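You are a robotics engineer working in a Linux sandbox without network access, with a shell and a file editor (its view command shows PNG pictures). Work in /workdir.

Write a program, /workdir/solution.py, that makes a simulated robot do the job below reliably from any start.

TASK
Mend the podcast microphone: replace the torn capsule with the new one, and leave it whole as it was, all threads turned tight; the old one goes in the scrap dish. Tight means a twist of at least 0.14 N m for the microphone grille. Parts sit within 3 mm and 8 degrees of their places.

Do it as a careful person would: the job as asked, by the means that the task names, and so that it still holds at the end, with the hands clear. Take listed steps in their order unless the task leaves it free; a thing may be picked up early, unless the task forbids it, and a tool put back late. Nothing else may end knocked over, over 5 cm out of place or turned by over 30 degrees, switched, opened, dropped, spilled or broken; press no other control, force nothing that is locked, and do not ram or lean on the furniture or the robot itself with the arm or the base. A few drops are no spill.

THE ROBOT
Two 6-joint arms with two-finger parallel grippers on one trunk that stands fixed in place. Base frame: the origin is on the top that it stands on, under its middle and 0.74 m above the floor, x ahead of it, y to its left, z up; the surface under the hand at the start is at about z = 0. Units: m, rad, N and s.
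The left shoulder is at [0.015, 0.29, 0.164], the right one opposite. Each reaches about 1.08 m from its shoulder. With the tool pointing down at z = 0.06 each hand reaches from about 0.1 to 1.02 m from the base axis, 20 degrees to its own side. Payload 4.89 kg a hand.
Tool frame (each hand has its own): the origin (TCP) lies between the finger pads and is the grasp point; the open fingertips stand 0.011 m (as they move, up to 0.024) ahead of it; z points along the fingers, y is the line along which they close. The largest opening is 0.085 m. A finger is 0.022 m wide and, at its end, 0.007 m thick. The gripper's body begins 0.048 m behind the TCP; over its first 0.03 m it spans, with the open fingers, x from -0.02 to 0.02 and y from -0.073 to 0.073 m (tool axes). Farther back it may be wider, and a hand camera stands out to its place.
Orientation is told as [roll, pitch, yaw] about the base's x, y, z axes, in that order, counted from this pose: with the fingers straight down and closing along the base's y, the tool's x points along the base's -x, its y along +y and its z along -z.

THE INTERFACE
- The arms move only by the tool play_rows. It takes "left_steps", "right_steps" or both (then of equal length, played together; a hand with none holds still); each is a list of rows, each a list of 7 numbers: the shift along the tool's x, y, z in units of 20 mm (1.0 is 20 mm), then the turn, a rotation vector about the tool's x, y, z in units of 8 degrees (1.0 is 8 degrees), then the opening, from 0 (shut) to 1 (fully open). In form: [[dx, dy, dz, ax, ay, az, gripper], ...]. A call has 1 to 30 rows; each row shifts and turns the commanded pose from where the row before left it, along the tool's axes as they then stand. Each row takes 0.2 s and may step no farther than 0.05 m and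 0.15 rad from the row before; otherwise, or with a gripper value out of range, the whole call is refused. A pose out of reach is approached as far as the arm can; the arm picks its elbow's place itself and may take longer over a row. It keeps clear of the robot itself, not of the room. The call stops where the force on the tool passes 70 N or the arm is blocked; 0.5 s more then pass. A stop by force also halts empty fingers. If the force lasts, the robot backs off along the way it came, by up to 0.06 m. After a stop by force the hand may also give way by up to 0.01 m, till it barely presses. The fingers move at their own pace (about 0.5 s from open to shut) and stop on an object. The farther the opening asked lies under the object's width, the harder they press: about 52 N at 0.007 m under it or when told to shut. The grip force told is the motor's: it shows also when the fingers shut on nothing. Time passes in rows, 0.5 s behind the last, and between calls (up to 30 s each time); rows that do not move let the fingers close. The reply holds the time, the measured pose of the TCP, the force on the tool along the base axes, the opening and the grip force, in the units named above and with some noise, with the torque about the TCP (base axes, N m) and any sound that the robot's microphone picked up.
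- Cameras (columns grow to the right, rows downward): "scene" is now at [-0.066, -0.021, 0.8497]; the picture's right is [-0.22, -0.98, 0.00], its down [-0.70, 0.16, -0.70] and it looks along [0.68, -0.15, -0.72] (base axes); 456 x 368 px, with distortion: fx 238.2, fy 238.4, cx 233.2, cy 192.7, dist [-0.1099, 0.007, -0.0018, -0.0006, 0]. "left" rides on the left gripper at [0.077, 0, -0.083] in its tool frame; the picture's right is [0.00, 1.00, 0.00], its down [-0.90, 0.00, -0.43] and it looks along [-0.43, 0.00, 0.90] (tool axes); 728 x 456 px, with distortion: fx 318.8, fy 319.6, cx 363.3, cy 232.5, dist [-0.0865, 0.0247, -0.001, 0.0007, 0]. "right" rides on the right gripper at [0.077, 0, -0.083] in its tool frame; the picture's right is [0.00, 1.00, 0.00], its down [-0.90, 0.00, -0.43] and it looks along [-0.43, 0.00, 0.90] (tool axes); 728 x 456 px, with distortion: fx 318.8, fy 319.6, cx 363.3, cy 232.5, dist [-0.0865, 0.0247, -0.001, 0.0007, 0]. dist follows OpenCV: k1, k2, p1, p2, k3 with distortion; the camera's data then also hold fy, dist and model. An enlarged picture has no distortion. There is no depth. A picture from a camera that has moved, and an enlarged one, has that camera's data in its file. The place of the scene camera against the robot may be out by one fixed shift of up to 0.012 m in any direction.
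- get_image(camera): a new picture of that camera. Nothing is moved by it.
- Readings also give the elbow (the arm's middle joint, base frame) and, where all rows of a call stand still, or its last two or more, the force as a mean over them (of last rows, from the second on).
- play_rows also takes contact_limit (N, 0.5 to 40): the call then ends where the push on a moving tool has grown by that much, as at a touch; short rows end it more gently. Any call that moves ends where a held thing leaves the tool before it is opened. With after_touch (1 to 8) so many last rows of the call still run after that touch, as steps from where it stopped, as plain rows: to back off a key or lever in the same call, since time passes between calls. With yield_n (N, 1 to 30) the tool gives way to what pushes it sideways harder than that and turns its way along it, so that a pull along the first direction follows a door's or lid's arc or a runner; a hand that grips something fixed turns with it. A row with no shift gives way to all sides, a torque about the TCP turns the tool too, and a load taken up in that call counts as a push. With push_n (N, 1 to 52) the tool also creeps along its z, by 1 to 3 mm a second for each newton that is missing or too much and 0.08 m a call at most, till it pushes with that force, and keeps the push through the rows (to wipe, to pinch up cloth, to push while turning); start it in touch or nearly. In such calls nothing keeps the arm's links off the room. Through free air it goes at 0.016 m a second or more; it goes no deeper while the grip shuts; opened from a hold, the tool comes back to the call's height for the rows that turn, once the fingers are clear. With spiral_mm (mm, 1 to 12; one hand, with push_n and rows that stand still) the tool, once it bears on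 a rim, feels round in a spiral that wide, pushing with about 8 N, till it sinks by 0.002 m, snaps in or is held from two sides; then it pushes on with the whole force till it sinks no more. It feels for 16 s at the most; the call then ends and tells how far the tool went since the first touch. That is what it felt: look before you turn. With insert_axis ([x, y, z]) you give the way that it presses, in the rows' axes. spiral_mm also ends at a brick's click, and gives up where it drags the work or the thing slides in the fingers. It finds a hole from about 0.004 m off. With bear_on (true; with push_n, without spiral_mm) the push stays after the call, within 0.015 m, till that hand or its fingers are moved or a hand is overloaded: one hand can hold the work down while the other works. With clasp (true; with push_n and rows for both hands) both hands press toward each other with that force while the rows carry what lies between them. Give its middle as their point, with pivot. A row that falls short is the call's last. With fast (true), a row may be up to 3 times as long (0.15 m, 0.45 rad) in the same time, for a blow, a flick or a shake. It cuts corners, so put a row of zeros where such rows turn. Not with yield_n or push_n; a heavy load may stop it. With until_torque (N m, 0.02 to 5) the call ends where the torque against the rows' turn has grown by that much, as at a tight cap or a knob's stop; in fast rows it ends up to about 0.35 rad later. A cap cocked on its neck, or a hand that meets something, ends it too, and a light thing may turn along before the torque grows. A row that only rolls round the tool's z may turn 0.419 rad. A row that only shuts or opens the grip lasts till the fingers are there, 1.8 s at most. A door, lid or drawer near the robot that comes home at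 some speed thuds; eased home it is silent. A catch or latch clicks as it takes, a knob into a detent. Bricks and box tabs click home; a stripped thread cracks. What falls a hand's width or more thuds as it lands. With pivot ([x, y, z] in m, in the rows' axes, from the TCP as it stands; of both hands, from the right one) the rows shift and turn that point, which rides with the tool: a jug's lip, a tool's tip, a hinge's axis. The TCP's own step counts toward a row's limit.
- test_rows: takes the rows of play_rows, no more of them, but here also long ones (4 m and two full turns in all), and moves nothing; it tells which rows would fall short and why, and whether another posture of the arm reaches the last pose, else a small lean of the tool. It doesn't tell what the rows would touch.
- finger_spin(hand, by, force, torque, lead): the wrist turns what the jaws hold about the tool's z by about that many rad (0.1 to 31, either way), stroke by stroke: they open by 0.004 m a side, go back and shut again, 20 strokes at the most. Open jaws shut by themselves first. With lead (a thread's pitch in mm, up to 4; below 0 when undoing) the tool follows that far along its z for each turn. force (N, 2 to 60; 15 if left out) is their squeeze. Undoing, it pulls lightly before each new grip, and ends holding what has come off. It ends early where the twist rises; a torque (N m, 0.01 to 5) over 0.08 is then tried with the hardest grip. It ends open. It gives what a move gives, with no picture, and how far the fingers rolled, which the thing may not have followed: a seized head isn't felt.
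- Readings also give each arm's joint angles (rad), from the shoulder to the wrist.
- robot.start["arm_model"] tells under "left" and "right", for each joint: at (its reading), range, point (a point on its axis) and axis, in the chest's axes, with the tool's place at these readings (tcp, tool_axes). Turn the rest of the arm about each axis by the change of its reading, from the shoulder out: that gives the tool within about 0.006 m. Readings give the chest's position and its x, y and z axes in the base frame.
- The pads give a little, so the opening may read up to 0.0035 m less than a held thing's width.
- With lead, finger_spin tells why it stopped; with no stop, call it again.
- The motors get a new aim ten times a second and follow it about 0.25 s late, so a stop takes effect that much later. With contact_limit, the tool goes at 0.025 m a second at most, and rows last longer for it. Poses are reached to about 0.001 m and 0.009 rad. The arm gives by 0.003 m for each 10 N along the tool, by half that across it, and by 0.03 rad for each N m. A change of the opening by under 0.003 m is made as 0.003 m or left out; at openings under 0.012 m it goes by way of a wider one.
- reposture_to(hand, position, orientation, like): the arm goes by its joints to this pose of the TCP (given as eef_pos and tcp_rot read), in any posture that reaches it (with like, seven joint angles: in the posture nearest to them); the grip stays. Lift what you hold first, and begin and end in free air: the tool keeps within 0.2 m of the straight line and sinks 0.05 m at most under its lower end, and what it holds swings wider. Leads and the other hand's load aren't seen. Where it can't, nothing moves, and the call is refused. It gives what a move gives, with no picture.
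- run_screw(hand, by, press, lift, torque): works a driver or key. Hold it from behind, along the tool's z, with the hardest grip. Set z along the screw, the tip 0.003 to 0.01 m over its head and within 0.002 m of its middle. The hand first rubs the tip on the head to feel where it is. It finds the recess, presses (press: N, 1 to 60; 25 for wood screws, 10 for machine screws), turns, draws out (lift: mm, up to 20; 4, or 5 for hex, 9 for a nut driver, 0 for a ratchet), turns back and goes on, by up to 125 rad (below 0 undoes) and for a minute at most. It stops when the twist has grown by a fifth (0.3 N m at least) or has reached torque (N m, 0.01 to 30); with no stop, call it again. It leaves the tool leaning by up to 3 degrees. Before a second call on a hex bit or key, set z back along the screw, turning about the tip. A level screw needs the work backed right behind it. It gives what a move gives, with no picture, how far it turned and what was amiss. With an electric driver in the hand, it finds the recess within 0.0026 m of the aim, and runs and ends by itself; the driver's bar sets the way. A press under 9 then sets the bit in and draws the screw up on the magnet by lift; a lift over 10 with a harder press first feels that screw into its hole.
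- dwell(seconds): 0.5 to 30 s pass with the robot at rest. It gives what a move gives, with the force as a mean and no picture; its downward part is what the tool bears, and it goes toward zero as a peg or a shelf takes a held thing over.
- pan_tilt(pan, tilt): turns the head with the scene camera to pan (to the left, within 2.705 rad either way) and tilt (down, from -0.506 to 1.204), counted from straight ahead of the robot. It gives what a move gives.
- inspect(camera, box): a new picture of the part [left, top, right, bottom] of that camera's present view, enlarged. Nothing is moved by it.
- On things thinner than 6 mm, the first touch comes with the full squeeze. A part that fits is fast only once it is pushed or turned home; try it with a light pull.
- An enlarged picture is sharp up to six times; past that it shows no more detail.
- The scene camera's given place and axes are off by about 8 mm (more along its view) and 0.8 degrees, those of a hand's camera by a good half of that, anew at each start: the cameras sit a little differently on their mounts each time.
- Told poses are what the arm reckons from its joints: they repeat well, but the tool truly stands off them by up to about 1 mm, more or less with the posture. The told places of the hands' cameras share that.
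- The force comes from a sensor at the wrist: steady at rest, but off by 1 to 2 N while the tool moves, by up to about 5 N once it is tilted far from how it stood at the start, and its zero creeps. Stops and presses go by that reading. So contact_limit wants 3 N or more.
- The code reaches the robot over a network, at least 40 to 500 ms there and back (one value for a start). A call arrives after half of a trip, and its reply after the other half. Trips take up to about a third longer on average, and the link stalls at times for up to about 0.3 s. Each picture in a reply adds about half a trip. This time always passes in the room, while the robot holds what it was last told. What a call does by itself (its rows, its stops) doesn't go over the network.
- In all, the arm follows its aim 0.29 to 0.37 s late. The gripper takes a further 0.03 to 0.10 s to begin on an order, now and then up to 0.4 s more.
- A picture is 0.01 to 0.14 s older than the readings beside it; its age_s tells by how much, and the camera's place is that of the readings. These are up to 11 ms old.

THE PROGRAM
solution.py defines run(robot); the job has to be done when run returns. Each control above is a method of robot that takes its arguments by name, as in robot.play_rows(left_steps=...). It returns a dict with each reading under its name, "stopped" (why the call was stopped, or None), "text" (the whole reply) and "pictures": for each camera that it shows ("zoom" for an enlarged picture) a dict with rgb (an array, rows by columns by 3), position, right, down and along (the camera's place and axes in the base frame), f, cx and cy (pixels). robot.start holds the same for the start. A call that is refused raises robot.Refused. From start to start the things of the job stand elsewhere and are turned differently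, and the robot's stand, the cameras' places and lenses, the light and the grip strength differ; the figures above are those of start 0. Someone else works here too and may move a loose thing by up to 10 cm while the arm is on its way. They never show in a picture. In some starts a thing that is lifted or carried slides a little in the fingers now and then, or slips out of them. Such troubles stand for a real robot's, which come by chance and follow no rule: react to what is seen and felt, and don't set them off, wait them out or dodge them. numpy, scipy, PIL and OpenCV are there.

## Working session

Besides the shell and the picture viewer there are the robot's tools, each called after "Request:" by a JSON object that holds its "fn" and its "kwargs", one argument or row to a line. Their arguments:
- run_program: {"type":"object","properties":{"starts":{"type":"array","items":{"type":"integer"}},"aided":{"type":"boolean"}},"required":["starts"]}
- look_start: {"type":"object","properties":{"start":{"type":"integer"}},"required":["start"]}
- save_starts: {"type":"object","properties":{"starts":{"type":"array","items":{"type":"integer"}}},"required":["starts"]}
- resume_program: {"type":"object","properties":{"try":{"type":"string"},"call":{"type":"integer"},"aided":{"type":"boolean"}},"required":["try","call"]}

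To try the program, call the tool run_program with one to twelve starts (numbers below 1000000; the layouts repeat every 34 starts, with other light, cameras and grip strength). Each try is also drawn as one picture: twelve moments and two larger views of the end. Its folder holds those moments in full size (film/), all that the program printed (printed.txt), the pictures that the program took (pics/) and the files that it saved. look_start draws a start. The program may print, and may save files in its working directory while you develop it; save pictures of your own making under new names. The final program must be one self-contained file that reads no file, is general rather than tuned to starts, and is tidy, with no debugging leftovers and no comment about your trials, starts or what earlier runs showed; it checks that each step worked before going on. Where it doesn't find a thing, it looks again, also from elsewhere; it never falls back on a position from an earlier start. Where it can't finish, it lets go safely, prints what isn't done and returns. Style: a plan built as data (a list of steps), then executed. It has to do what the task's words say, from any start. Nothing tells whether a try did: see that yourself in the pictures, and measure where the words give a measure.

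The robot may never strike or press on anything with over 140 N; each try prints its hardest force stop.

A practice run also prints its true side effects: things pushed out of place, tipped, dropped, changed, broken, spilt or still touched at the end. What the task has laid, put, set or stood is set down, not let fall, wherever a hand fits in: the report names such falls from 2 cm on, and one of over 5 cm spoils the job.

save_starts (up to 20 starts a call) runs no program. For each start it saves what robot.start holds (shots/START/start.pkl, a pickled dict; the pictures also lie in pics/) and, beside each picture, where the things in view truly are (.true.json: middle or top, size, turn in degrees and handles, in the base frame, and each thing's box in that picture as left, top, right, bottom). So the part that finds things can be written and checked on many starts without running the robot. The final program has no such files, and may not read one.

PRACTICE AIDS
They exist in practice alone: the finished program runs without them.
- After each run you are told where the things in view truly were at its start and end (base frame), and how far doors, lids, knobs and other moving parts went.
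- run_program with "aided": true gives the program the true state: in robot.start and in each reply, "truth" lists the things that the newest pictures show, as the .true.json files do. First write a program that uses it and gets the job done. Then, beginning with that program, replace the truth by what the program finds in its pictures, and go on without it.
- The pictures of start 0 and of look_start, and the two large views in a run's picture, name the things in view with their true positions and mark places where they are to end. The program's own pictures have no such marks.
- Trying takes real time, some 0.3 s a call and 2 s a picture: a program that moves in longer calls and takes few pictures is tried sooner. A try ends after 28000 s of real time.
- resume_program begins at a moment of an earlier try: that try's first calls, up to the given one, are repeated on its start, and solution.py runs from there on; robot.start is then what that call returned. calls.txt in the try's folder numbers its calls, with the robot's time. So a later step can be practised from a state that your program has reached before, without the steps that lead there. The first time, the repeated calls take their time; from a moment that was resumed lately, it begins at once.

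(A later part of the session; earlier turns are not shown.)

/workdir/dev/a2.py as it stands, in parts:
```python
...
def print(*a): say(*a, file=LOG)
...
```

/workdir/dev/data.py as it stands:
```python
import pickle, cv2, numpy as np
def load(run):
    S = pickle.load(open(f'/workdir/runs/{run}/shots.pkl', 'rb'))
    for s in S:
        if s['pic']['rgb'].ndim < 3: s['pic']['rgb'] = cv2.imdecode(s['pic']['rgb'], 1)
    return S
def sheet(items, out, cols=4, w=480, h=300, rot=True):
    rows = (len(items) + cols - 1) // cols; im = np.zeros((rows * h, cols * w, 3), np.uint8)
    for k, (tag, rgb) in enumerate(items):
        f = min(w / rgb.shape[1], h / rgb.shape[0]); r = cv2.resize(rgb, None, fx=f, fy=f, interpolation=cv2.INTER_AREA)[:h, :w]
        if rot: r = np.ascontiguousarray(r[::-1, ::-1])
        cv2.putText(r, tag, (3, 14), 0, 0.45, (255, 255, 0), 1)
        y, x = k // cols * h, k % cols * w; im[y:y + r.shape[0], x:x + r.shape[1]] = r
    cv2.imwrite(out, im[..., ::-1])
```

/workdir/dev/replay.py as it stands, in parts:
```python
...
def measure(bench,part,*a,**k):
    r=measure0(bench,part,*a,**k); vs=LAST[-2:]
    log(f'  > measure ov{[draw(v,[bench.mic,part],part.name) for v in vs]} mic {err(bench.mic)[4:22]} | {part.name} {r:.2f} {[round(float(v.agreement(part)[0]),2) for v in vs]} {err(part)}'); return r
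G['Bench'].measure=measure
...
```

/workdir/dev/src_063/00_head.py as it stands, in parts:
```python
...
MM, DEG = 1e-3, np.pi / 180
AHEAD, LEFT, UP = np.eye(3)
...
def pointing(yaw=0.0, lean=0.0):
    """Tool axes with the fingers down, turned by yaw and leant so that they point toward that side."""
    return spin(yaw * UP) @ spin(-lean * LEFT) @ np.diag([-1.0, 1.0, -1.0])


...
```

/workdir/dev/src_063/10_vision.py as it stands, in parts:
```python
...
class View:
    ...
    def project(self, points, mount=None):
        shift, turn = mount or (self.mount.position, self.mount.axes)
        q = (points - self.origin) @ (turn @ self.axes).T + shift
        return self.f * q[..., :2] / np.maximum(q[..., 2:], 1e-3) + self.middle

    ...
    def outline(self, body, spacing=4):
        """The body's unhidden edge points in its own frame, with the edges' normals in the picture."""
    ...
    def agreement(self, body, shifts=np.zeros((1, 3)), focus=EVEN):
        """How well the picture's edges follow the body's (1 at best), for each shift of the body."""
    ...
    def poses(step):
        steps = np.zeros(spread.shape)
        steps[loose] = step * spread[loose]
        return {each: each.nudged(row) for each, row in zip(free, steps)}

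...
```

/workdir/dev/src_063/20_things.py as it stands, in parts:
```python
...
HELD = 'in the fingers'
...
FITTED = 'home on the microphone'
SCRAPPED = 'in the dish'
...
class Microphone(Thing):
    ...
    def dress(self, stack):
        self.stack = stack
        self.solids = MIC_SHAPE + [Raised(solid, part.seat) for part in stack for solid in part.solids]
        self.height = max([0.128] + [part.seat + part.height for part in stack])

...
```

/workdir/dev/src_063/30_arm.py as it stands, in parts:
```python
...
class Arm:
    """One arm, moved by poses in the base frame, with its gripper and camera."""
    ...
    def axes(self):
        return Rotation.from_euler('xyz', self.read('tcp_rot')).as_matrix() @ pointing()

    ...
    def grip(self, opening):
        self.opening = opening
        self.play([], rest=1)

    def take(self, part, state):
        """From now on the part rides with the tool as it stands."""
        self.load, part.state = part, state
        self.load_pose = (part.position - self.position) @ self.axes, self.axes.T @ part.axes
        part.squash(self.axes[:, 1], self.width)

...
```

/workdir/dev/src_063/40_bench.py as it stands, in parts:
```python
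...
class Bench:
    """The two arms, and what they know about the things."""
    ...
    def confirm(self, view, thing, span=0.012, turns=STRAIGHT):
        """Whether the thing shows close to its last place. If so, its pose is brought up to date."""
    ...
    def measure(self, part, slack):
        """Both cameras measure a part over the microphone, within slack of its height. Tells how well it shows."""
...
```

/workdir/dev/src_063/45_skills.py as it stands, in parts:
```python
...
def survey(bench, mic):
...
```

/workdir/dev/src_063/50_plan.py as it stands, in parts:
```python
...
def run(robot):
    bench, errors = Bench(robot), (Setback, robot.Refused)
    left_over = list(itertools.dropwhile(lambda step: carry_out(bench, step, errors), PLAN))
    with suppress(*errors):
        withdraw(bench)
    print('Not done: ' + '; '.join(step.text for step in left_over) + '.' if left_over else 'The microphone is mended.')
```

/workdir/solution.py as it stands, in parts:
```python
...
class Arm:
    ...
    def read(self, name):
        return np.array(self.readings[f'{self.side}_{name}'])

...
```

View /workdir/runs/063_start1020/film.png

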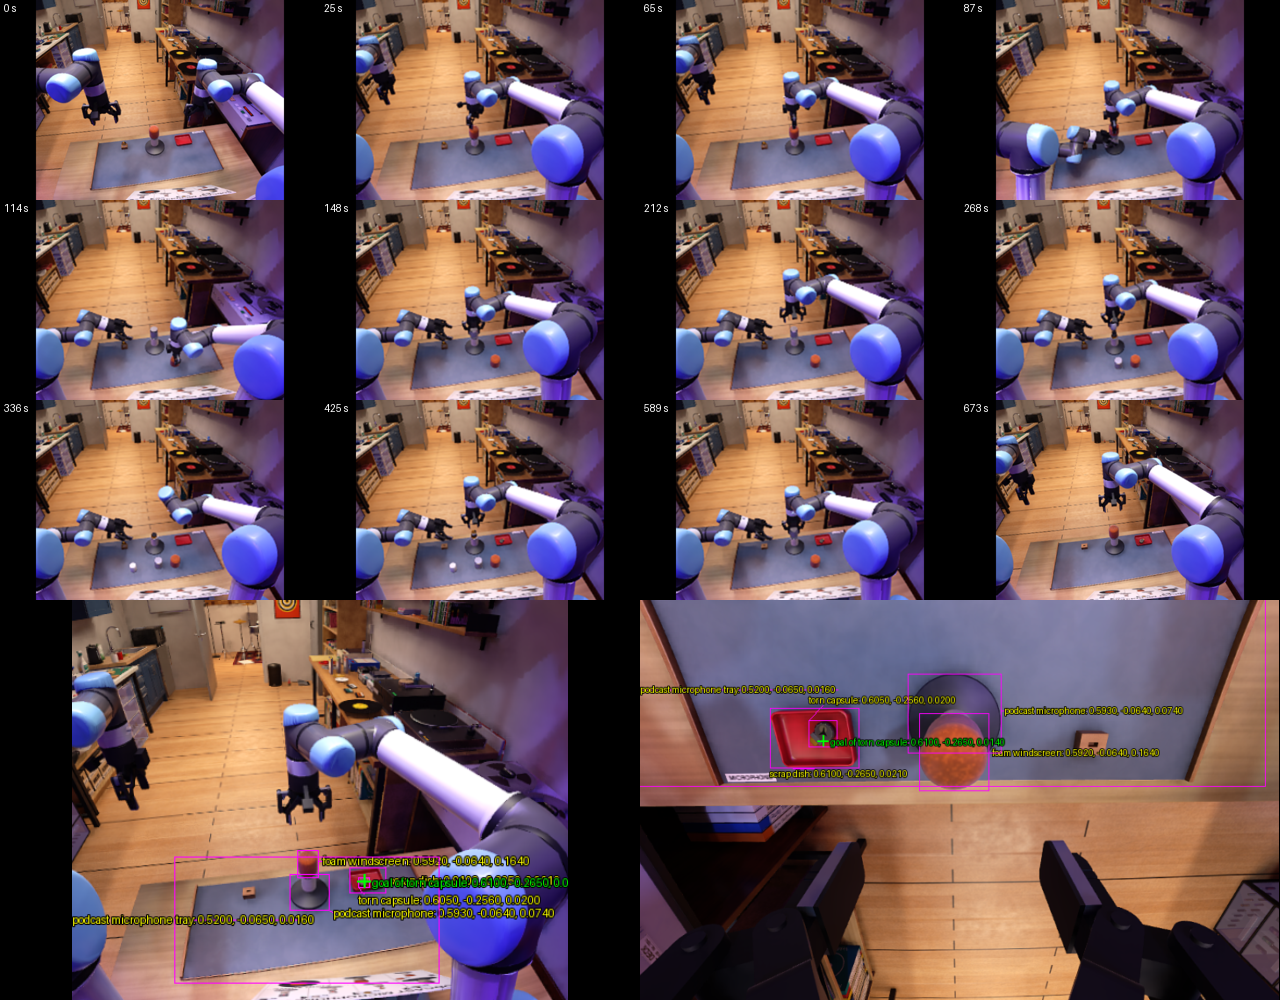

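Request:
{"fn": "run_program", "kwargs": {
  "starts": [1024,1025,1026,1027,1028,1029,1030,1031,1032,1033,1034]
}}

```text
start 1024: the program ran to its end; ended at 560 s after 361 calls; force stops 0; side effects: none; picture: runs/064_start1024/film.png
truly, at the start (base frame, m): foam windscreen middle [0.59, -0.015, 0.164], turned 90.0 degrees; new capsule middle [0.62, 0.185, 0.045], turned 90.0 degrees; microphone grille middle [0.59, -0.015, 0.153], turned 90.0 degrees; scrap dish top [0.61, -0.215, 0.014], turned 90.0 degrees; podcast microphone middle [0.59, -0.015, 0.074], turned 90.0 degrees; scrap dish middle [0.61, -0.215, 0.021], turned 90.0 degrees; podcast microphone tray middle [0.52, -0.015, 0.016], turned 90.0 degrees
truly, at the end (base frame, m): foam windscreen middle [0.59, -0.014, 0.164], turned 88.0 degrees; new capsule middle [0.591, -0.014, 0.151], turned 92.0 degrees; microphone grille middle [0.591, -0.014, 0.153], turned 110.0 degrees; torn capsule middle [0.603, -0.204, 0.02], turned -156.0 degrees; scrap dish top [0.61, -0.215, 0.014], turned 90.0 degrees; podcast microphone middle [0.591, -0.014, 0.074], turned 91.0 degrees; podcast microphone tray middle [0.52, -0.015, 0.016], turned 90.0 degrees; scrap dish middle [0.61, -0.215, 0.021], turned 90.0 degrees
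The microphone is mended.

start 1025: the program ran to its end; ended at 835 s after 420 calls; force stops 0; side effects: none; picture: runs/064_start1025/film.png
truly, at the start (base frame, m): foam windscreen middle [0.59, -0.015, 0.164], turned 90.0 degrees; new capsule middle [0.62, 0.185, 0.045], turned 90.0 degrees; microphone grille middle [0.59, -0.015, 0.153], turned 90.0 degrees; scrap dish top [0.61, -0.215, 0.014], turned 90.0 degrees; scrap dish middle [0.61, -0.215, 0.021], turned 90.0 degrees; podcast microphone middle [0.59, -0.015, 0.074], turned 90.0 degrees; podcast microphone tray middle [0.52, -0.015, 0.016], turned 90.0 degrees
truly, at the end (base frame, m): foam windscreen middle [0.592, -0.016, 0.164], turned -174.0 degrees; new capsule middle [0.592, -0.016, 0.151], turned 93.0 degrees; microphone grille middle [0.592, -0.016, 0.153], turned 95.0 degrees; torn capsule middle [0.608, -0.215, 0.02], turned -155.0 degrees; scrap dish top [0.61, -0.215, 0.014], turned 90.0 degrees; podcast microphone middle [0.592, -0.016, 0.074], turned 91.0 degrees; podcast microphone tray middle [0.52, -0.015, 0.016], turned 90.0 degrees; scrap dish middle [0.61, -0.215, 0.021], turned 90.0 degrees
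Setback in the step "put on the pop screen": the pop screen is not where it was.
Setback in the step "put on the foam": the foam does not show as it should in the fingers.
The microphone is mended.

start 1026: the program ran to its end; ended at 716 s after 385 calls; force stops 0; side effects: none; picture: runs/064_start1026/film.png
truly, at the start (base frame, m): foam windscreen middle [0.59, -0.115, 0.164], turned 90.0 degrees; new capsule middle [0.62, 0.085, 0.045], turned 90.0 degrees; microphone grille middle [0.59, -0.115, 0.153], turned 90.0 degrees; scrap dish top [0.61, -0.315, 0.014], turned 90.0 degrees; microphone leaflet middle [0.194, -0.111, 0.133], turned 81.0 degrees; podcast microphone middle [0.59, -0.115, 0.074], turned 90.0 degrees; podcast microphone tray middle [0.52, -0.115, 0.016], turned 90.0 degrees; scrap dish middle [0.61, -0.315, 0.021], turned 90.0 degrees
truly, at the end (base frame, m): foam windscreen middle [0.588, -0.115, 0.164], turned 97.0 degrees; new capsule middle [0.588, -0.115, 0.151], turned 91.0 degrees; microphone grille middle [0.588, -0.115, 0.153], turned 120.0 degrees; torn capsule middle [0.612, -0.312, 0.02], turned -157.0 degrees; scrap dish top [0.61, -0.315, 0.014], turned 90.0 degrees; podcast microphone middle [0.588, -0.115, 0.074], turned 91.0 degrees; podcast microphone tray middle [0.52, -0.115, 0.016], turned 90.0 degrees; scrap dish middle [0.61, -0.315, 0.021], turned 90.0 degrees
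Setback in the step "put on the pop screen": the pop screen is not where it was.
The microphone is mended.

start 1027: the program ran to its end; ended at 740 s after 361 calls; force stops 0; side effects: none; picture: runs/064_start1027/film.png
truly, at the start (base frame, m): foam windscreen middle [0.59, 0.035, 0.164], turned 90.0 degrees; new capsule middle [0.62, 0.235, 0.045], turned 90.0 degrees; microphone grille middle [0.59, 0.035, 0.153], turned 90.0 degrees; scrap dish top [0.61, -0.165, 0.014], turned 90.0 degrees; podcast microphone middle [0.59, 0.035, 0.074], turned 90.0 degrees; microphone leaflet middle [0.204, -0.089, 0.133], turned 98.0 degrees; scrap dish middle [0.61, -0.165, 0.021], turned 90.0 degrees; podcast microphone tray middle [0.52, 0.035, 0.016], turned 90.0 degrees
truly, at the end (base frame, m): foam windscreen middle [0.586, 0.034, 0.164], turned 83.0 degrees; new capsule middle [0.587, 0.034, 0.151], turned 92.0 degrees; microphone grille middle [0.587, 0.034, 0.153], turned 107.0 degrees; torn capsule middle [0.606, -0.159, 0.02], turned -155.0 degrees; scrap dish top [0.61, -0.165, 0.014], turned 90.0 degrees; podcast microphone middle [0.587, 0.034, 0.074], turned 91.0 degrees; podcast microphone tray middle [0.52, 0.035, 0.016], turned 90.0 degrees; scrap dish middle [0.61, -0.165, 0.021], turned 90.0 degrees
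The microphone is mended.

start 1028: the program ran to its end; ended at 668 s after 360 calls; force stops 0; side effects: none; picture: runs/064_start1028/film.png
truly, at the start (base frame, m): foam windscreen middle [0.59, -0.015, 0.164], turned 90.0 degrees; new capsule middle [0.62, 0.185, 0.045], turned 90.0 degrees; microphone grille middle [0.59, -0.015, 0.153], turned 90.0 degrees; scrap dish top [0.61, -0.215, 0.014], turned 90.0 degrees; scrap dish middle [0.61, -0.215, 0.021], turned 90.0 degrees; podcast microphone middle [0.59, -0.015, 0.074], turned 90.0 degrees; podcast microphone tray middle [0.52, -0.015, 0.016], turned 90.0 degrees; microphone leaflet middle [0.218, -0.081, 0.133], turned 90.0 degrees
truly, at the end (base frame, m): foam windscreen middle [0.593, -0.014, 0.164], turned 92.0 degrees; new capsule middle [0.593, -0.014, 0.151], turned 92.0 degrees; microphone grille middle [0.593, -0.014, 0.153], turned 114.0 degrees; torn capsule middle [0.607, -0.207, 0.02], turned -155.0 degrees; scrap dish top [0.61, -0.215, 0.014], turned 90.0 degrees; podcast microphone middle [0.593, -0.014, 0.074], turned 91.0 degrees; podcast microphone tray middle [0.52, -0.015, 0.016], turned 90.0 degrees; scrap dish middle [0.61, -0.215, 0.021], turned 90.0 degrees
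The microphone is mended.

start 1029: the program ran to its end; ended at 725 s after 361 calls; force stops 0; side effects: none; picture: runs/064_start1029/film.png
truly, at the start (base frame, m): foam windscreen middle [0.59, -0.015, 0.164], turned 90.0 degrees; new capsule middle [0.62, 0.185, 0.045], turned 90.0 degrees; microphone grille middle [0.59, -0.015, 0.153], turned 90.0 degrees; scrap dish top [0.61, -0.215, 0.014], turned 90.0 degrees; scrap dish middle [0.61, -0.215, 0.021], turned 90.0 degrees; podcast microphone middle [0.59, -0.015, 0.074], turned 90.0 degrees; podcast microphone tray middle [0.52, -0.015, 0.016], turned 90.0 degrees
truly, at the end (base frame, m): foam windscreen middle [0.588, -0.013, 0.164], turned 85.0 degrees; new capsule middle [0.589, -0.013, 0.151], turned 92.0 degrees; microphone grille middle [0.589, -0.013, 0.153], turned 85.0 degrees; torn capsule middle [0.602, -0.205, 0.02], turned -155.0 degrees; scrap dish top [0.61, -0.215, 0.014], turned 90.0 degrees; podcast microphone middle [0.589, -0.013, 0.074], turned 92.0 degrees; podcast microphone tray middle [0.52, -0.015, 0.016], turned 90.0 degrees; scrap dish middle [0.61, -0.215, 0.021], turned 90.0 degrees
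The microphone is mended.

start 1030: the program ran to its end; ended at 575 s after 358 calls; force stops 0; side effects: none; picture: runs/064_start1030/film.png
truly, at the start (base frame, m): foam windscreen middle [0.59, -0.015, 0.164], turned 90.0 degrees; new capsule middle [0.62, 0.185, 0.045], turned 90.0 degrees; microphone grille middle [0.59, -0.015, 0.153], turned 90.0 degrees; scrap dish top [0.61, -0.215, 0.014], turned 90.0 degrees; podcast microphone middle [0.59, -0.015, 0.074], turned 90.0 degrees; scrap dish middle [0.61, -0.215, 0.021], turned 90.0 degrees; podcast microphone tray middle [0.52, -0.015, 0.016], turned 90.0 degrees
truly, at the end (base frame, m): foam windscreen middle [0.591, -0.015, 0.164], turned 91.0 degrees; new capsule middle [0.591, -0.015, 0.151], turned 89.0 degrees; microphone grille middle [0.591, -0.015, 0.153], turned 90.0 degrees; torn capsule middle [0.608, -0.207, 0.02], turned -147.0 degrees; scrap dish top [0.61, -0.215, 0.014], turned 90.0 degrees; podcast microphone middle [0.591, -0.015, 0.074], turned 91.0 degrees; podcast microphone tray middle [0.52, -0.015, 0.016], turned 90.0 degrees; scrap dish middle [0.61, -0.215, 0.021], turned 90.0 degrees
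The microphone is mended.

start 1031: the program ran to its end; ended at 719 s after 360 calls; force stops 0; side effects: none; picture: runs/064_start1031/film.png
truly, at the start (base frame, m): foam windscreen middle [0.59, 0.035, 0.164], turned 90.0 degrees; new capsule middle [0.62, 0.235, 0.045], turned 90.0 degrees; microphone grille middle [0.59, 0.035, 0.153], turned 90.0 degrees; scrap dish top [0.61, -0.165, 0.014], turned 90.0 degrees; scrap dish middle [0.61, -0.165, 0.021], turned 90.0 degrees; podcast microphone middle [0.59, 0.035, 0.074], turned 90.0 degrees; podcast microphone tray middle [0.52, 0.035, 0.016], turned 90.0 degrees
truly, at the end (base frame, m): foam windscreen middle [0.59, 0.035, 0.164], turned 91.0 degrees; new capsule middle [0.59, 0.035, 0.151], turned 93.0 degrees; microphone grille middle [0.59, 0.035, 0.153], turned 92.0 degrees; torn capsule middle [0.61, -0.162, 0.02], turned -156.0 degrees; scrap dish top [0.61, -0.165, 0.014], turned 90.0 degrees; podcast microphone middle [0.59, 0.035, 0.074], turned 91.0 degrees; podcast microphone tray middle [0.52, 0.035, 0.016], turned 90.0 degrees; scrap dish middle [0.61, -0.165, 0.021], turned 90.0 degrees
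The microphone is mended.

start 1032: the program ran to its end; ended at 640 s after 408 calls; force stops 0; side effects: none; picture: runs/064_start1032/film.png
truly, at the start (base frame, m): foam windscreen middle [0.59, 0.035, 0.164], turned 90.0 degrees; new capsule middle [0.62, 0.235, 0.045], turned 90.0 degrees; microphone grille middle [0.59, 0.035, 0.153], turned 90.0 degrees; scrap dish top [0.61, -0.165, 0.014], turned 90.0 degrees; podcast microphone middle [0.59, 0.035, 0.074], turned 90.0 degrees; podcast microphone tray middle [0.52, 0.035, 0.016], turned 90.0 degrees; scrap dish middle [0.61, -0.165, 0.021], turned 90.0 degrees; microphone leaflet middle [0.193, 0.024, 0.133], turned 100.0 degrees
truly, at the end (base frame, m): foam windscreen middle [0.59, 0.036, 0.164], turned 175.0 degrees; new capsule middle [0.591, 0.036, 0.151], turned 91.0 degrees; microphone grille middle [0.591, 0.036, 0.153], turned 107.0 degrees; torn capsule middle [0.608, -0.163, 0.02], turned -156.0 degrees; scrap dish top [0.61, -0.165, 0.014], turned 90.0 degrees; podcast microphone middle [0.591, 0.036, 0.074], turned 91.0 degrees; podcast microphone tray middle [0.52, 0.035, 0.016], turned 90.0 degrees; scrap dish middle [0.61, -0.165, 0.021], turned 90.0 degrees
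Setback in the step "put on the foam": the foam does not show as it should in the fingers.
The microphone is mended.

start 1033: the program ran to its end; ended at 550 s after 357 calls; force stops 0; side effects: none; picture: runs/064_start1033/film.png
truly, at the start (base frame, m): foam windscreen middle [0.59, -0.015, 0.164], turned 90.0 degrees; new capsule middle [0.62, 0.185, 0.045], turned 90.0 degrees; microphone grille middle [0.59, -0.015, 0.153], turned 90.0 degrees; scrap dish top [0.61, -0.215, 0.014], turned 90.0 degrees; podcast microphone middle [0.59, -0.015, 0.074], turned 90.0 degrees; podcast microphone tray middle [0.52, -0.015, 0.016], turned 90.0 degrees; microphone leaflet middle [0.204, -0.062, 0.133], turned 94.0 degrees; scrap dish middle [0.61, -0.215, 0.021], turned 90.0 degrees
truly, at the end (base frame, m): foam windscreen middle [0.587, -0.013, 0.164], turned 91.0 degrees; new capsule middle [0.587, -0.014, 0.151], turned 93.0 degrees; microphone grille middle [0.587, -0.014, 0.153], turned 91.0 degrees; torn capsule middle [0.603, -0.206, 0.02], turned -155.0 degrees; scrap dish top [0.61, -0.215, 0.014], turned 90.0 degrees; podcast microphone middle [0.587, -0.014, 0.074], turned 92.0 degrees; podcast microphone tray middle [0.52, -0.015, 0.016], turned 90.0 degrees; scrap dish middle [0.61, -0.215, 0.021], turned 90.0 degrees
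The microphone is mended.

start 1034: the program ran to its end; ended at 572 s after 355 calls; force stops 0; side effects: none; picture: runs/064_start1034/film.png
truly, at the start (base frame, m): foam windscreen middle [0.54, -0.065, 0.164], turned 90.0 degrees; new capsule middle [0.57, 0.135, 0.045], turned 90.0 degrees; microphone grille middle [0.54, -0.065, 0.153], turned 90.0 degrees; scrap dish top [0.56, -0.265, 0.014], turned 90.0 degrees; scrap dish middle [0.56, -0.265, 0.021], turned 90.0 degrees; podcast microphone middle [0.54, -0.065, 0.074], turned 90.0 degrees; podcast microphone tray middle [0.47, -0.065, 0.016], turned 90.0 degrees; microphone leaflet middle [0.175, -0.01, 0.133], turned 93.0 degrees
truly, at the end (base frame, m): foam windscreen middle [0.541, -0.064, 0.164], turned 96.0 degrees; new capsule middle [0.542, -0.064, 0.151], turned 90.0 degrees; microphone grille middle [0.542, -0.064, 0.153], turned 102.0 degrees; torn capsule middle [0.558, -0.258, 0.02], turned -154.0 degrees; scrap dish top [0.56, -0.265, 0.014], turned 90.0 degrees; podcast microphone middle [0.542, -0.064, 0.074], turned 91.0 degrees; podcast microphone tray middle [0.47, -0.065, 0.016], turned 90.0 degrees; scrap dish middle [0.56, -0.265, 0.021], turned 90.0 degrees; microphone leaflet middle [0.175, -0.01, 0.133], turned 93.0 degrees
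The microphone is mended.
```

Request:
{"fn": "run_program", "kwargs": {
  "starts": [1035,1036,1037,1038,1039,1040,1041,1042,1043,1044,1045]
}}

```text
start 1035: the program ran to its end; ended at 681 s after 376 calls; force stops 0; side effects: none; picture: runs/065_start1035/film.png
truly, at the start (base frame, m): foam windscreen middle [0.59, -0.015, 0.164], turned 90.0 degrees; new capsule middle [0.62, 0.185, 0.045], turned 90.0 degrees; microphone grille middle [0.59, -0.015, 0.153], turned 90.0 degrees; scrap dish top [0.61, -0.215, 0.014], turned 90.0 degrees; podcast microphone middle [0.59, -0.015, 0.074], turned 90.0 degrees; podcast microphone tray middle [0.52, -0.015, 0.016], turned 90.0 degrees; microphone leaflet middle [0.21, 0.008, 0.133], turned 87.0 degrees; scrap dish middle [0.61, -0.215, 0.021], turned 90.0 degrees
truly, at the end (base frame, m): foam windscreen middle [0.591, -0.013, 0.164], turned 95.0 degrees; new capsule middle [0.59, -0.013, 0.151], turned 91.0 degrees; microphone grille middle [0.59, -0.013, 0.153], turned 110.0 degrees; torn capsule middle [0.605, -0.21, 0.02], turned -160.0 degrees; scrap dish top [0.61, -0.215, 0.014], turned 90.0 degrees; podcast microphone middle [0.59, -0.013, 0.074], turned 92.0 degrees; podcast microphone tray middle [0.52, -0.015, 0.016], turned 90.0 degrees; scrap dish middle [0.61, -0.215, 0.021], turned 90.0 degrees
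Setback in the step "put on the pop screen": the pop screen is not where it was.
The microphone is mended.

start 1036: the program ran to its end; ended at 613 s after 367 calls; force stops 0; side effects: none; picture: runs/065_start1036/film.png
truly, at the start (base frame, m): foam windscreen middle [0.59, -0.065, 0.164], turned 90.0 degrees; new capsule middle [0.62, 0.135, 0.045], turned 90.0 degrees; microphone grille middle [0.59, -0.065, 0.153], turned 90.0 degrees; scrap dish top [0.61, -0.265, 0.014], turned 90.0 degrees; scrap dish middle [0.61, -0.265, 0.021], turned 90.0 degrees; podcast microphone middle [0.59, -0.065, 0.074], turned 90.0 degrees; podcast microphone tray middle [0.52, -0.065, 0.016], turned 90.0 degrees
truly, at the end (base frame, m): foam windscreen middle [0.592, -0.063, 0.164], turned 94.0 degrees; new capsule middle [0.592, -0.064, 0.151], turned 91.0 degrees; microphone grille middle [0.592, -0.064, 0.153], turned 117.0 degrees; torn capsule middle [0.61, -0.257, 0.02], turned -151.0 degrees; scrap dish top [0.61, -0.265, 0.014], turned 90.0 degrees; podcast microphone middle [0.592, -0.064, 0.074], turned 91.0 degrees; podcast microphone tray middle [0.52, -0.065, 0.016], turned 90.0 degrees; scrap dish middle [0.61, -0.265, 0.021], turned 90.0 degrees
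The microphone is mended.

start 1037: the program ran to its end; ended at 550 s after 365 calls; force stops 0; side effects: none; picture: runs/065_start1037/film.png
truly, at the start (base frame, m): foam windscreen middle [0.54, -0.065, 0.164], turned 90.0 degrees; new capsule middle [0.57, 0.135, 0.045], turned 90.0 degrees; microphone grille middle [0.54, -0.065, 0.153], turned 90.0 degrees; scrap dish top [0.56, -0.265, 0.014], turned 90.0 degrees; scrap dish middle [0.56, -0.265, 0.021], turned 90.0 degrees; podcast microphone middle [0.54, -0.065, 0.074], turned 90.0 degrees; microphone leaflet middle [0.178, -0.096, 0.133], turned 86.0 degrees; podcast microphone tray middle [0.47, -0.065, 0.016], turned 90.0 degrees
truly, at the end (base frame, m): foam windscreen middle [0.541, -0.066, 0.164], turned 89.0 degrees; new capsule middle [0.541, -0.066, 0.151], turned 92.0 degrees; microphone grille middle [0.541, -0.066, 0.153], turned 103.0 degrees; torn capsule middle [0.556, -0.26, 0.02], turned -155.0 degrees; scrap dish top [0.56, -0.265, 0.014], turned 90.0 degrees; podcast microphone middle [0.541, -0.066, 0.074], turned 92.0 degrees; podcast microphone tray middle [0.47, -0.065, 0.016], turned 90.0 degrees; scrap dish middle [0.56, -0.265, 0.021], turned 90.0 degrees; microphone leaflet middle [0.178, -0.096, 0.133], turned 86.0 degrees
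The microphone is mended.

start 1038: the program ran to its end; ended at 570 s after 363 calls; force stops 0; side effects: none; picture: runs/065_start1038/film.png
truly, at the start (base frame, m): foam windscreen middle [0.59, -0.065, 0.164], turned 90.0 degrees; new capsule middle [0.62, 0.135, 0.045], turned 90.0 degrees; microphone grille middle [0.59, -0.065, 0.153], turned 90.0 degrees; scrap dish top [0.61, -0.265, 0.014], turned 90.0 degrees; podcast microphone middle [0.59, -0.065, 0.074], turned 90.0 degrees; scrap dish middle [0.61, -0.265, 0.021], turned 90.0 degrees; podcast microphone tray middle [0.52, -0.065, 0.016], turned 90.0 degrees; microphone leaflet middle [0.214, -0.07, 0.133], turned 87.0 degrees
truly, at the end (base frame, m): foam windscreen middle [0.591, -0.066, 0.164], turned 90.0 degrees; new capsule middle [0.592, -0.066, 0.151], turned 92.0 degrees; microphone grille middle [0.592, -0.066, 0.153], turned 100.0 degrees; torn capsule middle [0.605, -0.256, 0.02], turned -155.0 degrees; scrap dish top [0.61, -0.265, 0.014], turned 90.0 degrees; podcast microphone middle [0.592, -0.066, 0.074], turned 91.0 degrees; podcast microphone tray middle [0.52, -0.065, 0.016], turned 90.0 degrees; scrap dish middle [0.61, -0.265, 0.021], turned 90.0 degrees
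The microphone is mended.

start 1039: the program ran to its end; ended at 657 s after 368 calls; force stops 0; side effects: none; picture: runs/065_start1039/film.png
truly, at the start (base frame, m): foam windscreen middle [0.59, -0.015, 0.164], turned 90.0 degrees; new capsule middle [0.62, 0.185, 0.045], turned 90.0 degrees; microphone grille middle [0.59, -0.015, 0.153], turned 90.0 degrees; scrap dish top [0.61, -0.215, 0.014], turned 90.0 degrees; microphone leaflet middle [0.2, -0.067, 0.133], turned 88.0 degrees; podcast microphone middle [0.59, -0.015, 0.074], turned 90.0 degrees; scrap dish middle [0.61, -0.215, 0.021], turned 90.0 degrees
truly, at the end (base frame, m): foam windscreen middle [0.593, -0.014, 0.164], turned 102.0 degrees; new capsule middle [0.593, -0.014, 0.151], turned 91.0 degrees; microphone grille middle [0.593, -0.014, 0.153], turned 103.0 degrees; torn capsule middle [0.606, -0.205, 0.02], turned -155.0 degrees; scrap dish top [0.61, -0.215, 0.014], turned 90.0 degrees; podcast microphone middle [0.593, -0.014, 0.074], turned 91.0 degrees; podcast microphone tray middle [0.52, -0.015, 0.016], turned 90.0 degrees; scrap dish middle [0.61, -0.215, 0.021], turned 90.0 degrees
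The microphone is mended.

start 1040: the program ran to its end; ended at 581 s after 359 calls; force stops 0; side effects: none; picture: runs/065_start1040/film.png
truly, at the start (base frame, m): foam windscreen middle [0.54, -0.065, 0.164], turned 90.0 degrees; new capsule middle [0.57, 0.135, 0.045], turned 90.0 degrees; microphone grille middle [0.54, -0.065, 0.153], turned 90.0 degrees; scrap dish top [0.56, -0.265, 0.014], turned 90.0 degrees; scrap dish middle [0.56, -0.265, 0.021], turned 90.0 degrees; podcast microphone middle [0.54, -0.065, 0.074], turned 90.0 degrees; reel deck zero button middle [0.542, -0.725, 0.154], slid to -0.0 (shut 0.0, open 0.002); reel deck stop button middle [0.584, -0.725, 0.154], slid to -0.0 (shut 0.0, open 0.002); reel deck play button middle [0.626, -0.725, 0.154], slid to -0.0 (shut 0.0, open 0.002)
truly, at the end (base frame, m): foam windscreen middle [0.541, -0.066, 0.164], turned 86.0 degrees; new capsule middle [0.541, -0.066, 0.151], turned 91.0 degrees; microphone grille middle [0.541, -0.066, 0.153], turned 104.0 degrees; torn capsule middle [0.546, -0.257, 0.02], turned -153.0 degrees; scrap dish top [0.56, -0.265, 0.014], turned 90.0 degrees; podcast microphone middle [0.541, -0.066, 0.074], turned 91.0 degrees; podcast microphone tray middle [0.47, -0.065, 0.016], turned 90.0 degrees; scrap dish middle [0.56, -0.265, 0.021], turned 90.0 degrees; microphone leaflet middle [0.181, -0.002, 0.133], turned 93.0 degrees
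truly, parts that move: reel deck zero button slides from 0 (shut) to 2 (open) mm: -0 at the start, -0 to -0 on the way, -0 at the end; reel deck stop button slides from 0 (shut) to 2 (open) mm: -0 at the start, -0 to -0 on the way, -0 at the end; reel deck play button slides from 0 (shut) to 2 (open) mm: -0 at the start, -0 to -0 on the way, -0 at the end
The microphone is mended.

start 1041: the program ran to its end; ended at 632 s after 363 calls; force stops 0; side effects: none; picture: runs/065_start1041/film.png
truly, at the start (base frame, m): foam windscreen middle [0.59, -0.015, 0.164], turned 90.0 degrees; new capsule middle [0.62, 0.185, 0.045], turned 90.0 degrees; microphone grille middle [0.59, -0.015, 0.153], turned 90.0 degrees; scrap dish top [0.61, -0.215, 0.014], turned 90.0 degrees; podcast microphone middle [0.59, -0.015, 0.074], turned 90.0 degrees; scrap dish middle [0.61, -0.215, 0.021], turned 90.0 degrees; podcast microphone tray middle [0.52, -0.015, 0.016], turned 90.0 degrees
truly, at the end (base frame, m): foam windscreen middle [0.587, -0.016, 0.164], turned 88.0 degrees; new capsule middle [0.588, -0.016, 0.151], turned 90.0 degrees; microphone grille middle [0.588, -0.016, 0.153], turned 111.0 degrees; torn capsule middle [0.607, -0.207, 0.02], turned -157.0 degrees; scrap dish top [0.61, -0.215, 0.014], turned 90.0 degrees; podcast microphone middle [0.588, -0.016, 0.074], turned 91.0 degrees; podcast microphone tray middle [0.52, -0.015, 0.016], turned 90.0 degrees; scrap dish middle [0.61, -0.215, 0.021], turned 90.0 degrees
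The microphone is mended.

start 1042: the program ran to its end; ended at 556 s after 365 calls; force stops 0; side effects: none; picture: runs/065_start1042/film.png
truly, at the start (base frame, m): foam windscreen middle [0.59, -0.015, 0.164], turned 90.0 degrees; new capsule middle [0.62, 0.185, 0.045], turned 90.0 degrees; microphone grille middle [0.59, -0.015, 0.153], turned 90.0 degrees; scrap dish top [0.61, -0.215, 0.014], turned 90.0 degrees; scrap dish middle [0.61, -0.215, 0.021], turned 90.0 degrees; podcast microphone middle [0.59, -0.015, 0.074], turned 90.0 degrees
truly, at the end (base frame, m): foam windscreen middle [0.591, -0.014, 0.164], turned 93.0 degrees; new capsule middle [0.59, -0.014, 0.151], turned 90.0 degrees; microphone grille middle [0.59, -0.014, 0.153], turned 92.0 degrees; torn capsule middle [0.606, -0.209, 0.02], turned -156.0 degrees; scrap dish top [0.61, -0.215, 0.014], turned 90.0 degrees; podcast microphone middle [0.59, -0.014, 0.074], turned 90.0 degrees; podcast microphone tray middle [0.52, -0.015, 0.016], turned 90.0 degrees; scrap dish middle [0.61, -0.215, 0.021], turned 90.0 degrees
The microphone is mended.

start 1043: the program ran to its end; ended at 609 s after 357 calls; force stops 0; side effects: none; picture: runs/065_start1043/film.png
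truly, at the start (base frame, m): foam windscreen middle [0.59, -0.065, 0.164], turned 90.0 degrees; new capsule middle [0.62, 0.135, 0.045], turned 90.0 degrees; microphone grille middle [0.59, -0.065, 0.153], turned 90.0 degrees; scrap dish top [0.61, -0.265, 0.014], turned 90.0 degrees; microphone leaflet middle [0.182, -0.11, 0.133], turned 83.0 degrees; scrap dish middle [0.61, -0.265, 0.021], turned 90.0 degrees; podcast microphone middle [0.59, -0.065, 0.074], turned 90.0 degrees; podcast microphone tray middle [0.52, -0.065, 0.016], turned 90.0 degrees
truly, at the end (base frame, m): foam windscreen middle [0.59, -0.064, 0.164], turned 95.0 degrees; new capsule middle [0.591, -0.064, 0.151], turned 92.0 degrees; microphone grille middle [0.591, -0.064, 0.153], turned 118.0 degrees; torn capsule middle [0.606, -0.254, 0.02], turned -155.0 degrees; scrap dish top [0.61, -0.265, 0.014], turned 90.0 degrees; podcast microphone middle [0.591, -0.064, 0.074], turned 92.0 degrees; podcast microphone tray middle [0.52, -0.065, 0.016], turned 90.0 degrees; scrap dish middle [0.61, -0.265, 0.021], turned 90.0 degrees
The microphone is mended.

start 1044: the program ran to its end; ended at 683 s after 360 calls; force stops 0; side effects: none; picture: runs/065_start1044/film.png
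truly, at the start (base frame, m): foam windscreen middle [0.54, -0.065, 0.164], turned 90.0 degrees; new capsule middle [0.57, 0.135, 0.045], turned 90.0 degrees; microphone grille middle [0.54, -0.065, 0.153], turned 90.0 degrees; scrap dish top [0.56, -0.265, 0.014], turned 90.0 degrees; scrap dish middle [0.56, -0.265, 0.021], turned 90.0 degrees; podcast microphone middle [0.54, -0.065, 0.074], turned 90.0 degrees; microphone leaflet middle [0.182, 0.019, 0.133], turned 91.0 degrees; podcast microphone tray middle [0.47, -0.065, 0.016], turned 90.0 degrees
truly, at the end (base frame, m): foam windscreen middle [0.544, -0.065, 0.164], turned 81.0 degrees; new capsule middle [0.543, -0.065, 0.151], turned 91.0 degrees; microphone grille middle [0.543, -0.065, 0.153], turned 105.0 degrees; torn capsule middle [0.557, -0.257, 0.02], turned -155.0 degrees; scrap dish top [0.561, -0.265, 0.014], turned 90.0 degrees; podcast microphone middle [0.543, -0.065, 0.074], turned 91.0 degrees; podcast microphone tray middle [0.47, -0.065, 0.016], turned 90.0 degrees; scrap dish middle [0.561, -0.265, 0.021], turned 90.0 degrees; microphone leaflet middle [0.184, 0.019, 0.133], turned 91.0 degrees
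The microphone is mended.

start 1045: the program ran to its end; ended at 578 s after 366 calls; force stops 0; side effects: none; picture: runs/065_start1045/film.png
truly, at the start (base frame, m): foam windscreen middle [0.59, 0.035, 0.164], turned 90.0 degrees; new capsule middle [0.62, 0.235, 0.045], turned 90.0 degrees; microphone grille middle [0.59, 0.035, 0.153], turned 90.0 degrees; scrap dish top [0.61, -0.165, 0.014], turned 90.0 degrees; scrap dish middle [0.61, -0.165, 0.021], turned 90.0 degrees; podcast microphone middle [0.59, 0.035, 0.074], turned 90.0 degrees; podcast microphone tray middle [0.52, 0.035, 0.016], turned 90.0 degrees
truly, at the end (base frame, m): foam windscreen middle [0.59, 0.037, 0.164], turned 91.0 degrees; new capsule middle [0.589, 0.037, 0.151], turned 90.0 degrees; microphone grille middle [0.589, 0.037, 0.153], turned 110.0 degrees; torn capsule middle [0.606, -0.156, 0.02], turned -145.0 degrees; scrap dish top [0.61, -0.165, 0.014], turned 90.0 degrees; podcast microphone middle [0.589, 0.037, 0.074], turned 91.0 degrees; podcast microphone tray middle [0.52, 0.035, 0.016], turned 90.0 degrees; scrap dish middle [0.61, -0.165, 0.021], turned 90.0 degrees
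The microphone is mended.
```

```bash
cd /workdir && cat src/*.py | cmp - solution.py && cmp solution.py runs/065_start1045/solution.py && echo final-is-tested; grep -ciE 'start ?[0-9]|trial|debug|open\(|pickle|truth' solution.py; grep -niE 'start ?[0-9]|trial|debug|open\(|pickle|truth' solution.py; for r in 064_start1025 064_start1032; do ls runs/$r/pics | grep png | tail -26 | sed 's/_zoom.png//' | tr '\n' ' '; echo; done; ls runs/063_start1020/pics | grep png | sed -n 18,32p | sed 's/_zoom.png//' | tr '\n' ' '; cat runs/06[345]_start*/printed.txt | sort | uniq -c
```

```text
final-is-tested
1
29:# A way to compare outlines: blur of the picture, slope of half an edge, pixels between points and between trials
335 336 339 340 396 397 400 405 412 415 416 423 428 430 435 436 437 440 444 452 456 457 460 461 470 471 
318 319 322 323 378 379 382 388 395 398 399 406 411 413 418 419 420 424 429 436 440 441 443 444 453 454 
078 083 085 090 147 148 149 162 163 169 173 176 180 185 186       2 Setback in the step "put on the foam": the foam does not show as it should in the fingers.
      1 Setback in the step "put on the foam": the foam is not where it was.
      4 Setback in the step "put on the pop screen": the pop screen is not where it was.
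      1 Setback in the step "take off the grille": the grille has left the fingers.
     34 The microphone is mended.
```

```bash
cd /workdir && python3 - <<'EOF'
import sys; sys.path.insert(0,'/workdir/dev')
from data import *
L=[('064_start1025','415'),('064_start1025','416'),('064_start1025','430'),('064_start1032','398'),('064_start1032','399'),('064_start1032','413'),('063_start1020','147'),('063_start1020','148'),('063_start1020','149')]
items=[(r[9:]+' '+n,(255*(cv2.imread(f'/workdir/runs/{r}/pics/{n}_zoom.png')/255.)**0.7).astype(np.uint8)) for r,n in L]
sheet(items,'/tmp/s.png',cols=3,w=480,h=480*456//728+1)
EOF
```

```text
(no output)
```

View /tmp/s.png

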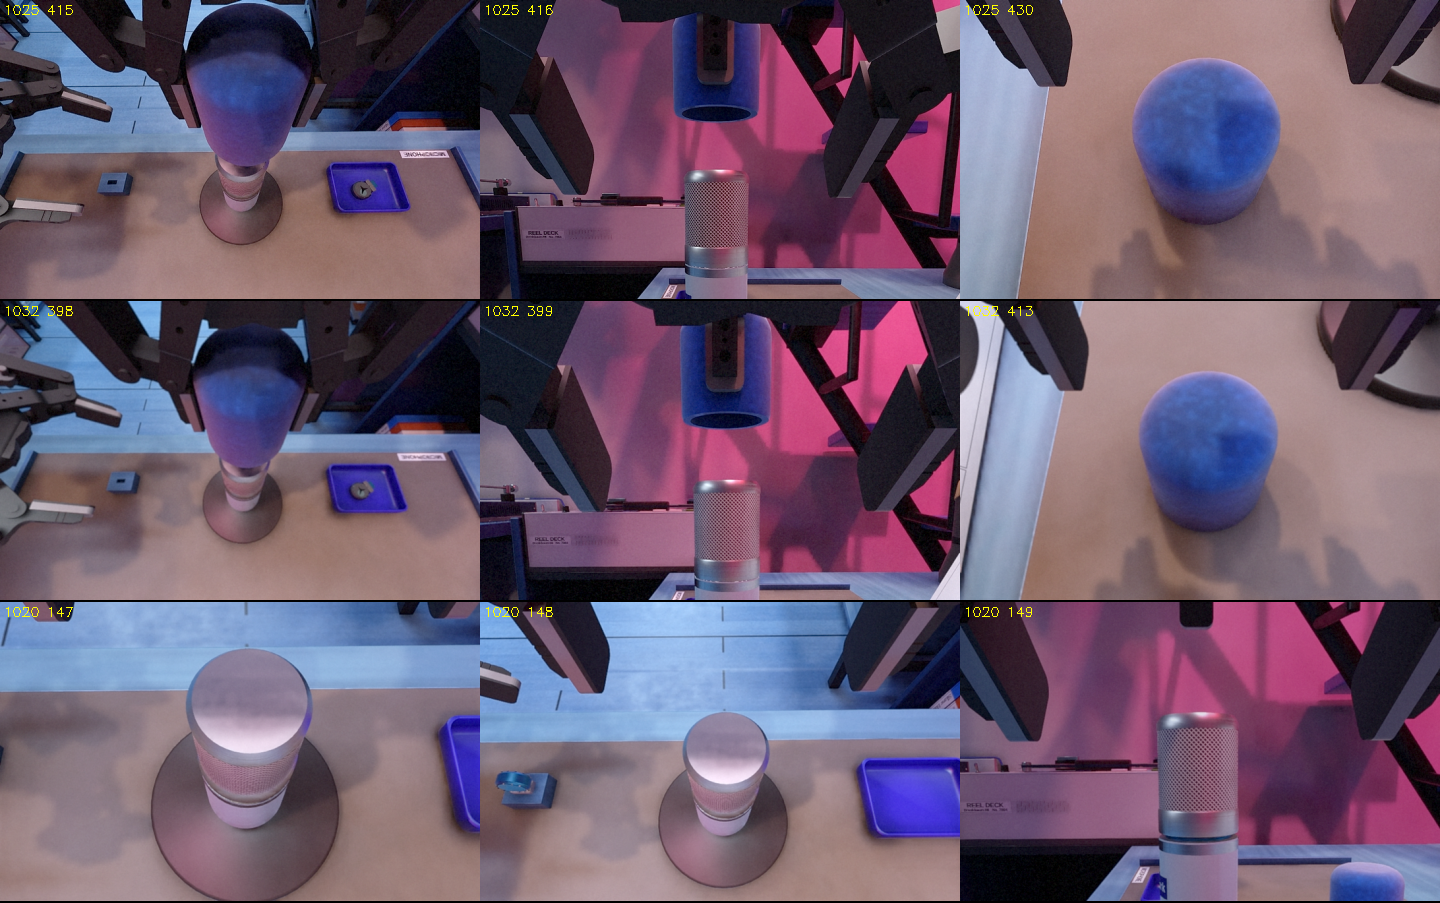

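```bash
cd /workdir && cp solution.py dev/final_065.py && cat > /tmp/m.py <<'EOF'
import sys,json,pickle,glob,cv2,numpy as np
G={}; exec(open('/workdir/dev/final_065.py').read(),G); globals().update(G)
print(open('/workdir/runs/064_start1025/pics/415_zoom.json').read()[:700])
EOF
python3 /tmp/m.py; for f in /tmp/log_0[45]*.txt; do awk -v f=$(basename $f) '/== slide_on/{s=1} s&&/> measure/{print f, $0; s=0}' $f; done | cut -c1-150 | sed 's/> measure ov//' | head -40
```

```text
{"position": [0.5163, -0.0173, 0.3408], "right": [0.0046, 1.0, -0.0026], "down": [0.9014, -0.003, 0.4329], "along": [0.4329, -0.0043, -0.9014], "f": 315.4, "cx": 362.6, "cy": 213.3, "age_s": 0.037}
log_048_start75.txt   [78, 79] mic .1  35.0  10.0] | foam 0.75 [0.75, 0.75] [589.9  34.0 222.7]
log_048_start76.txt   [77, 78] mic .0 -17.5  10.0] | foam 0.81 [0.82, 0.8] [587.7 -18.4 225.0]
log_048_start76.txt   [97, 98] mic .4 -16.4  10.0] | foam 0.80 [0.82, 0.79] [584.3 -16.3 223.9]
log_051_start99.txt   [47, 48] mic [-1.7 -0.2  0.0] y | foam 0.81 [0.8, 0.81] err [-1.2  0.0 -1.0] yaw 0.4/-5 tilt 0.1/0
log_054_start54.txt   [92, 93] mic .9 -66.3  10.0] | foam 0.81 [0.81, 0.83] [540.1 -66.2 221.4]
log_056_start1001.txt   [77, 78] mic .7 -14.0  10.0] | foam 0.81 [0.77, 0.83] [595.2 -13.5 223.1]
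```

Request:
{"fn": "save_starts", "kwargs": {
  "starts": [1025,1032]
}}

```text
shots/1025: start.pkl, pics/000_scene.true.json, pics/000_right.true.json, pics/000_left.true.json
shots/1032: start.pkl, pics/000_scene.true.json, pics/000_right.true.json, pics/000_left.true.json
```

```bash
cd /workdir && cat > dev/offl.py <<'EOF'
import sys,json,pickle,glob,cv2,numpy as np
sys.path.insert(0,'/workdir/dev')
from data import sheet
exec(''.join(open(f).read() for f in sorted(glob.glob('/workdir/src/*.py'))))
np.set_printoptions(precision=1,suppress=True)
def case(run,sight,own,side):
    n=run.split('start')[1]; files=sorted(glob.glob(f'/workdir/runs/{run}/pics/*_zoom.png'))
    def load(f):
        p={k:np.array(v) if isinstance(v,list) else v for k,v in json.load(open(f[:-3]+'json')).items()}; p['rgb']=cv2.imread(f)[...,::-1].copy(); return p
    class R:
        start=pickle.load(open(f'/workdir/shots/{n}/start.pkl','rb')); Refused=KeyError
    b=Bench(R); Q=list(files)
    def play(s,poses,rest=0,**o):
        if poses: s.aim=poses[-1]
        s.readings[f'{s.side}_eef_pos']=s.aim[0]; s.readings[f'{s.side}_tcp_rot']=Rotation.from_matrix(s.aim[1]@pointing().T).as_euler('xyz')
        s.readings[f'{s.side}_gripper_width']=s.opening; s.readings[f'{s.side}_gripper_force']=2
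    def picture(s,*a):
        p=load(Q.pop(0)); A=np.array([p['right'],p['down'],p['along']]).T@np.linalg.inv(s.lens_axes.T); A=Rotation.from_matrix(A).as_matrix()
        play(s,[(p['position']-A@s.lens_place,A)]); return p
    Arm.play=play; Arm.picture=picture
    survey(b,b.mic); T=b.things; T['torn capsule'].state=SCRAPPED; T['torn capsule'].position=np.array([0.6,-0.4,0])
    st=[T[k] for k in ('new capsule','pop screen','grille')]
    for p in st: p.state=FITTED
    b.mic.dress(st); foam=T['foam']; b.hand.grip(0.0567)
    P=lambda k:f'/workdir/runs/{run}/pics/{k}_zoom.png'
    Q[:]=[P(sight)]; b.hand.picture(); foam.position=b.hand.position-foam.hold*UP; b.hand.take(foam,HELD)
    Q[:]=[P(sight)]; b.confirm(b.view(b.hand),b.mic)
    Q[:]=[P(own),P(side)]; b.hand.picture(); b.helper.picture(); Q[:]=[P(own),P(side)]
    foam.position=b.hand.position-foam.hold*UP; b.hand.take(foam,HELD)
    return b,foam,Q
if __name__=='__main__':
    items=[]
    for a in (('064_start1025','412','415','416'),('064_start1032','395','398','399')):
        b,foam,Q=case(*a); V=[]; v0=Bench.view; s0=search; f0=fit
        def view(s,*k): V.append(v0(s,*k)); return V[-1]
        def tell(t): print('  ',t,foam.position*1e3,round(foam.tilt/DEG,1),[round(float(v.agreement(foam)[0]),2) for v in V])
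        def search(*k,**o): s0(*k,**o); tell('search')
        def fit(*k,**o): f0(*k,**o); tell('fit')
        Bench.view=view; print(a,b.mic.position*1e3,b.measure(foam,0.037)); Bench.view=v0; search=s0; fit=f0
        for v in V:
            im=(255*(v.rgb[...,::-1]/255.)**0.7).astype(np.uint8).copy()
            for body in (b.mic,foam):
                l,_=v.outline(body,5)
                for u,w in v.project(l@body.axes.T+body.position): cv2.circle(im,(int(u),int(w)),1,(0,255,0),-1)
            items.append((a[0],im))
    sheet(items,'/tmp/s.png',cols=2,w=728,h=457)
EOF
timeout 500 python3 dev/offl.py
```

```text
   fit [593.3 -17.6 227. ] 0.0 [0.68, 0.64]
   fit [593.3 -17.6 227. ] 0.0 [0.68, 0.59]
   search [594.6 -17.6 225.7] 0.0 [0.74, 0.75]
   fit [594.6 -18.  223.3] 0.0 [0.79, 0.12]
   search [593.5 -18.  225.1] 3.0 [0.76, 0.54]
('064_start1025', '412', '415', '416') [593.1 -16.3  10. ] 0.6503642326078887
   fit [590.9  35.4 227.3] 0.0 [0.66, 0.74]
   fit [590.9  35.4 227.3] 0.0 [0.66, 0.73]
   search [592.8  36.2 225.9] 0.0 [0.77, 0.69]
   fit [592.8  36.  224.7] 0.0 [0.77, 0.36]
   search [591.   36.  226.5] 0.0 [0.68, 0.79]
('064_start1032', '395', '398', '399') [591.   36.4  10. ] 0.7329752343369594
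```

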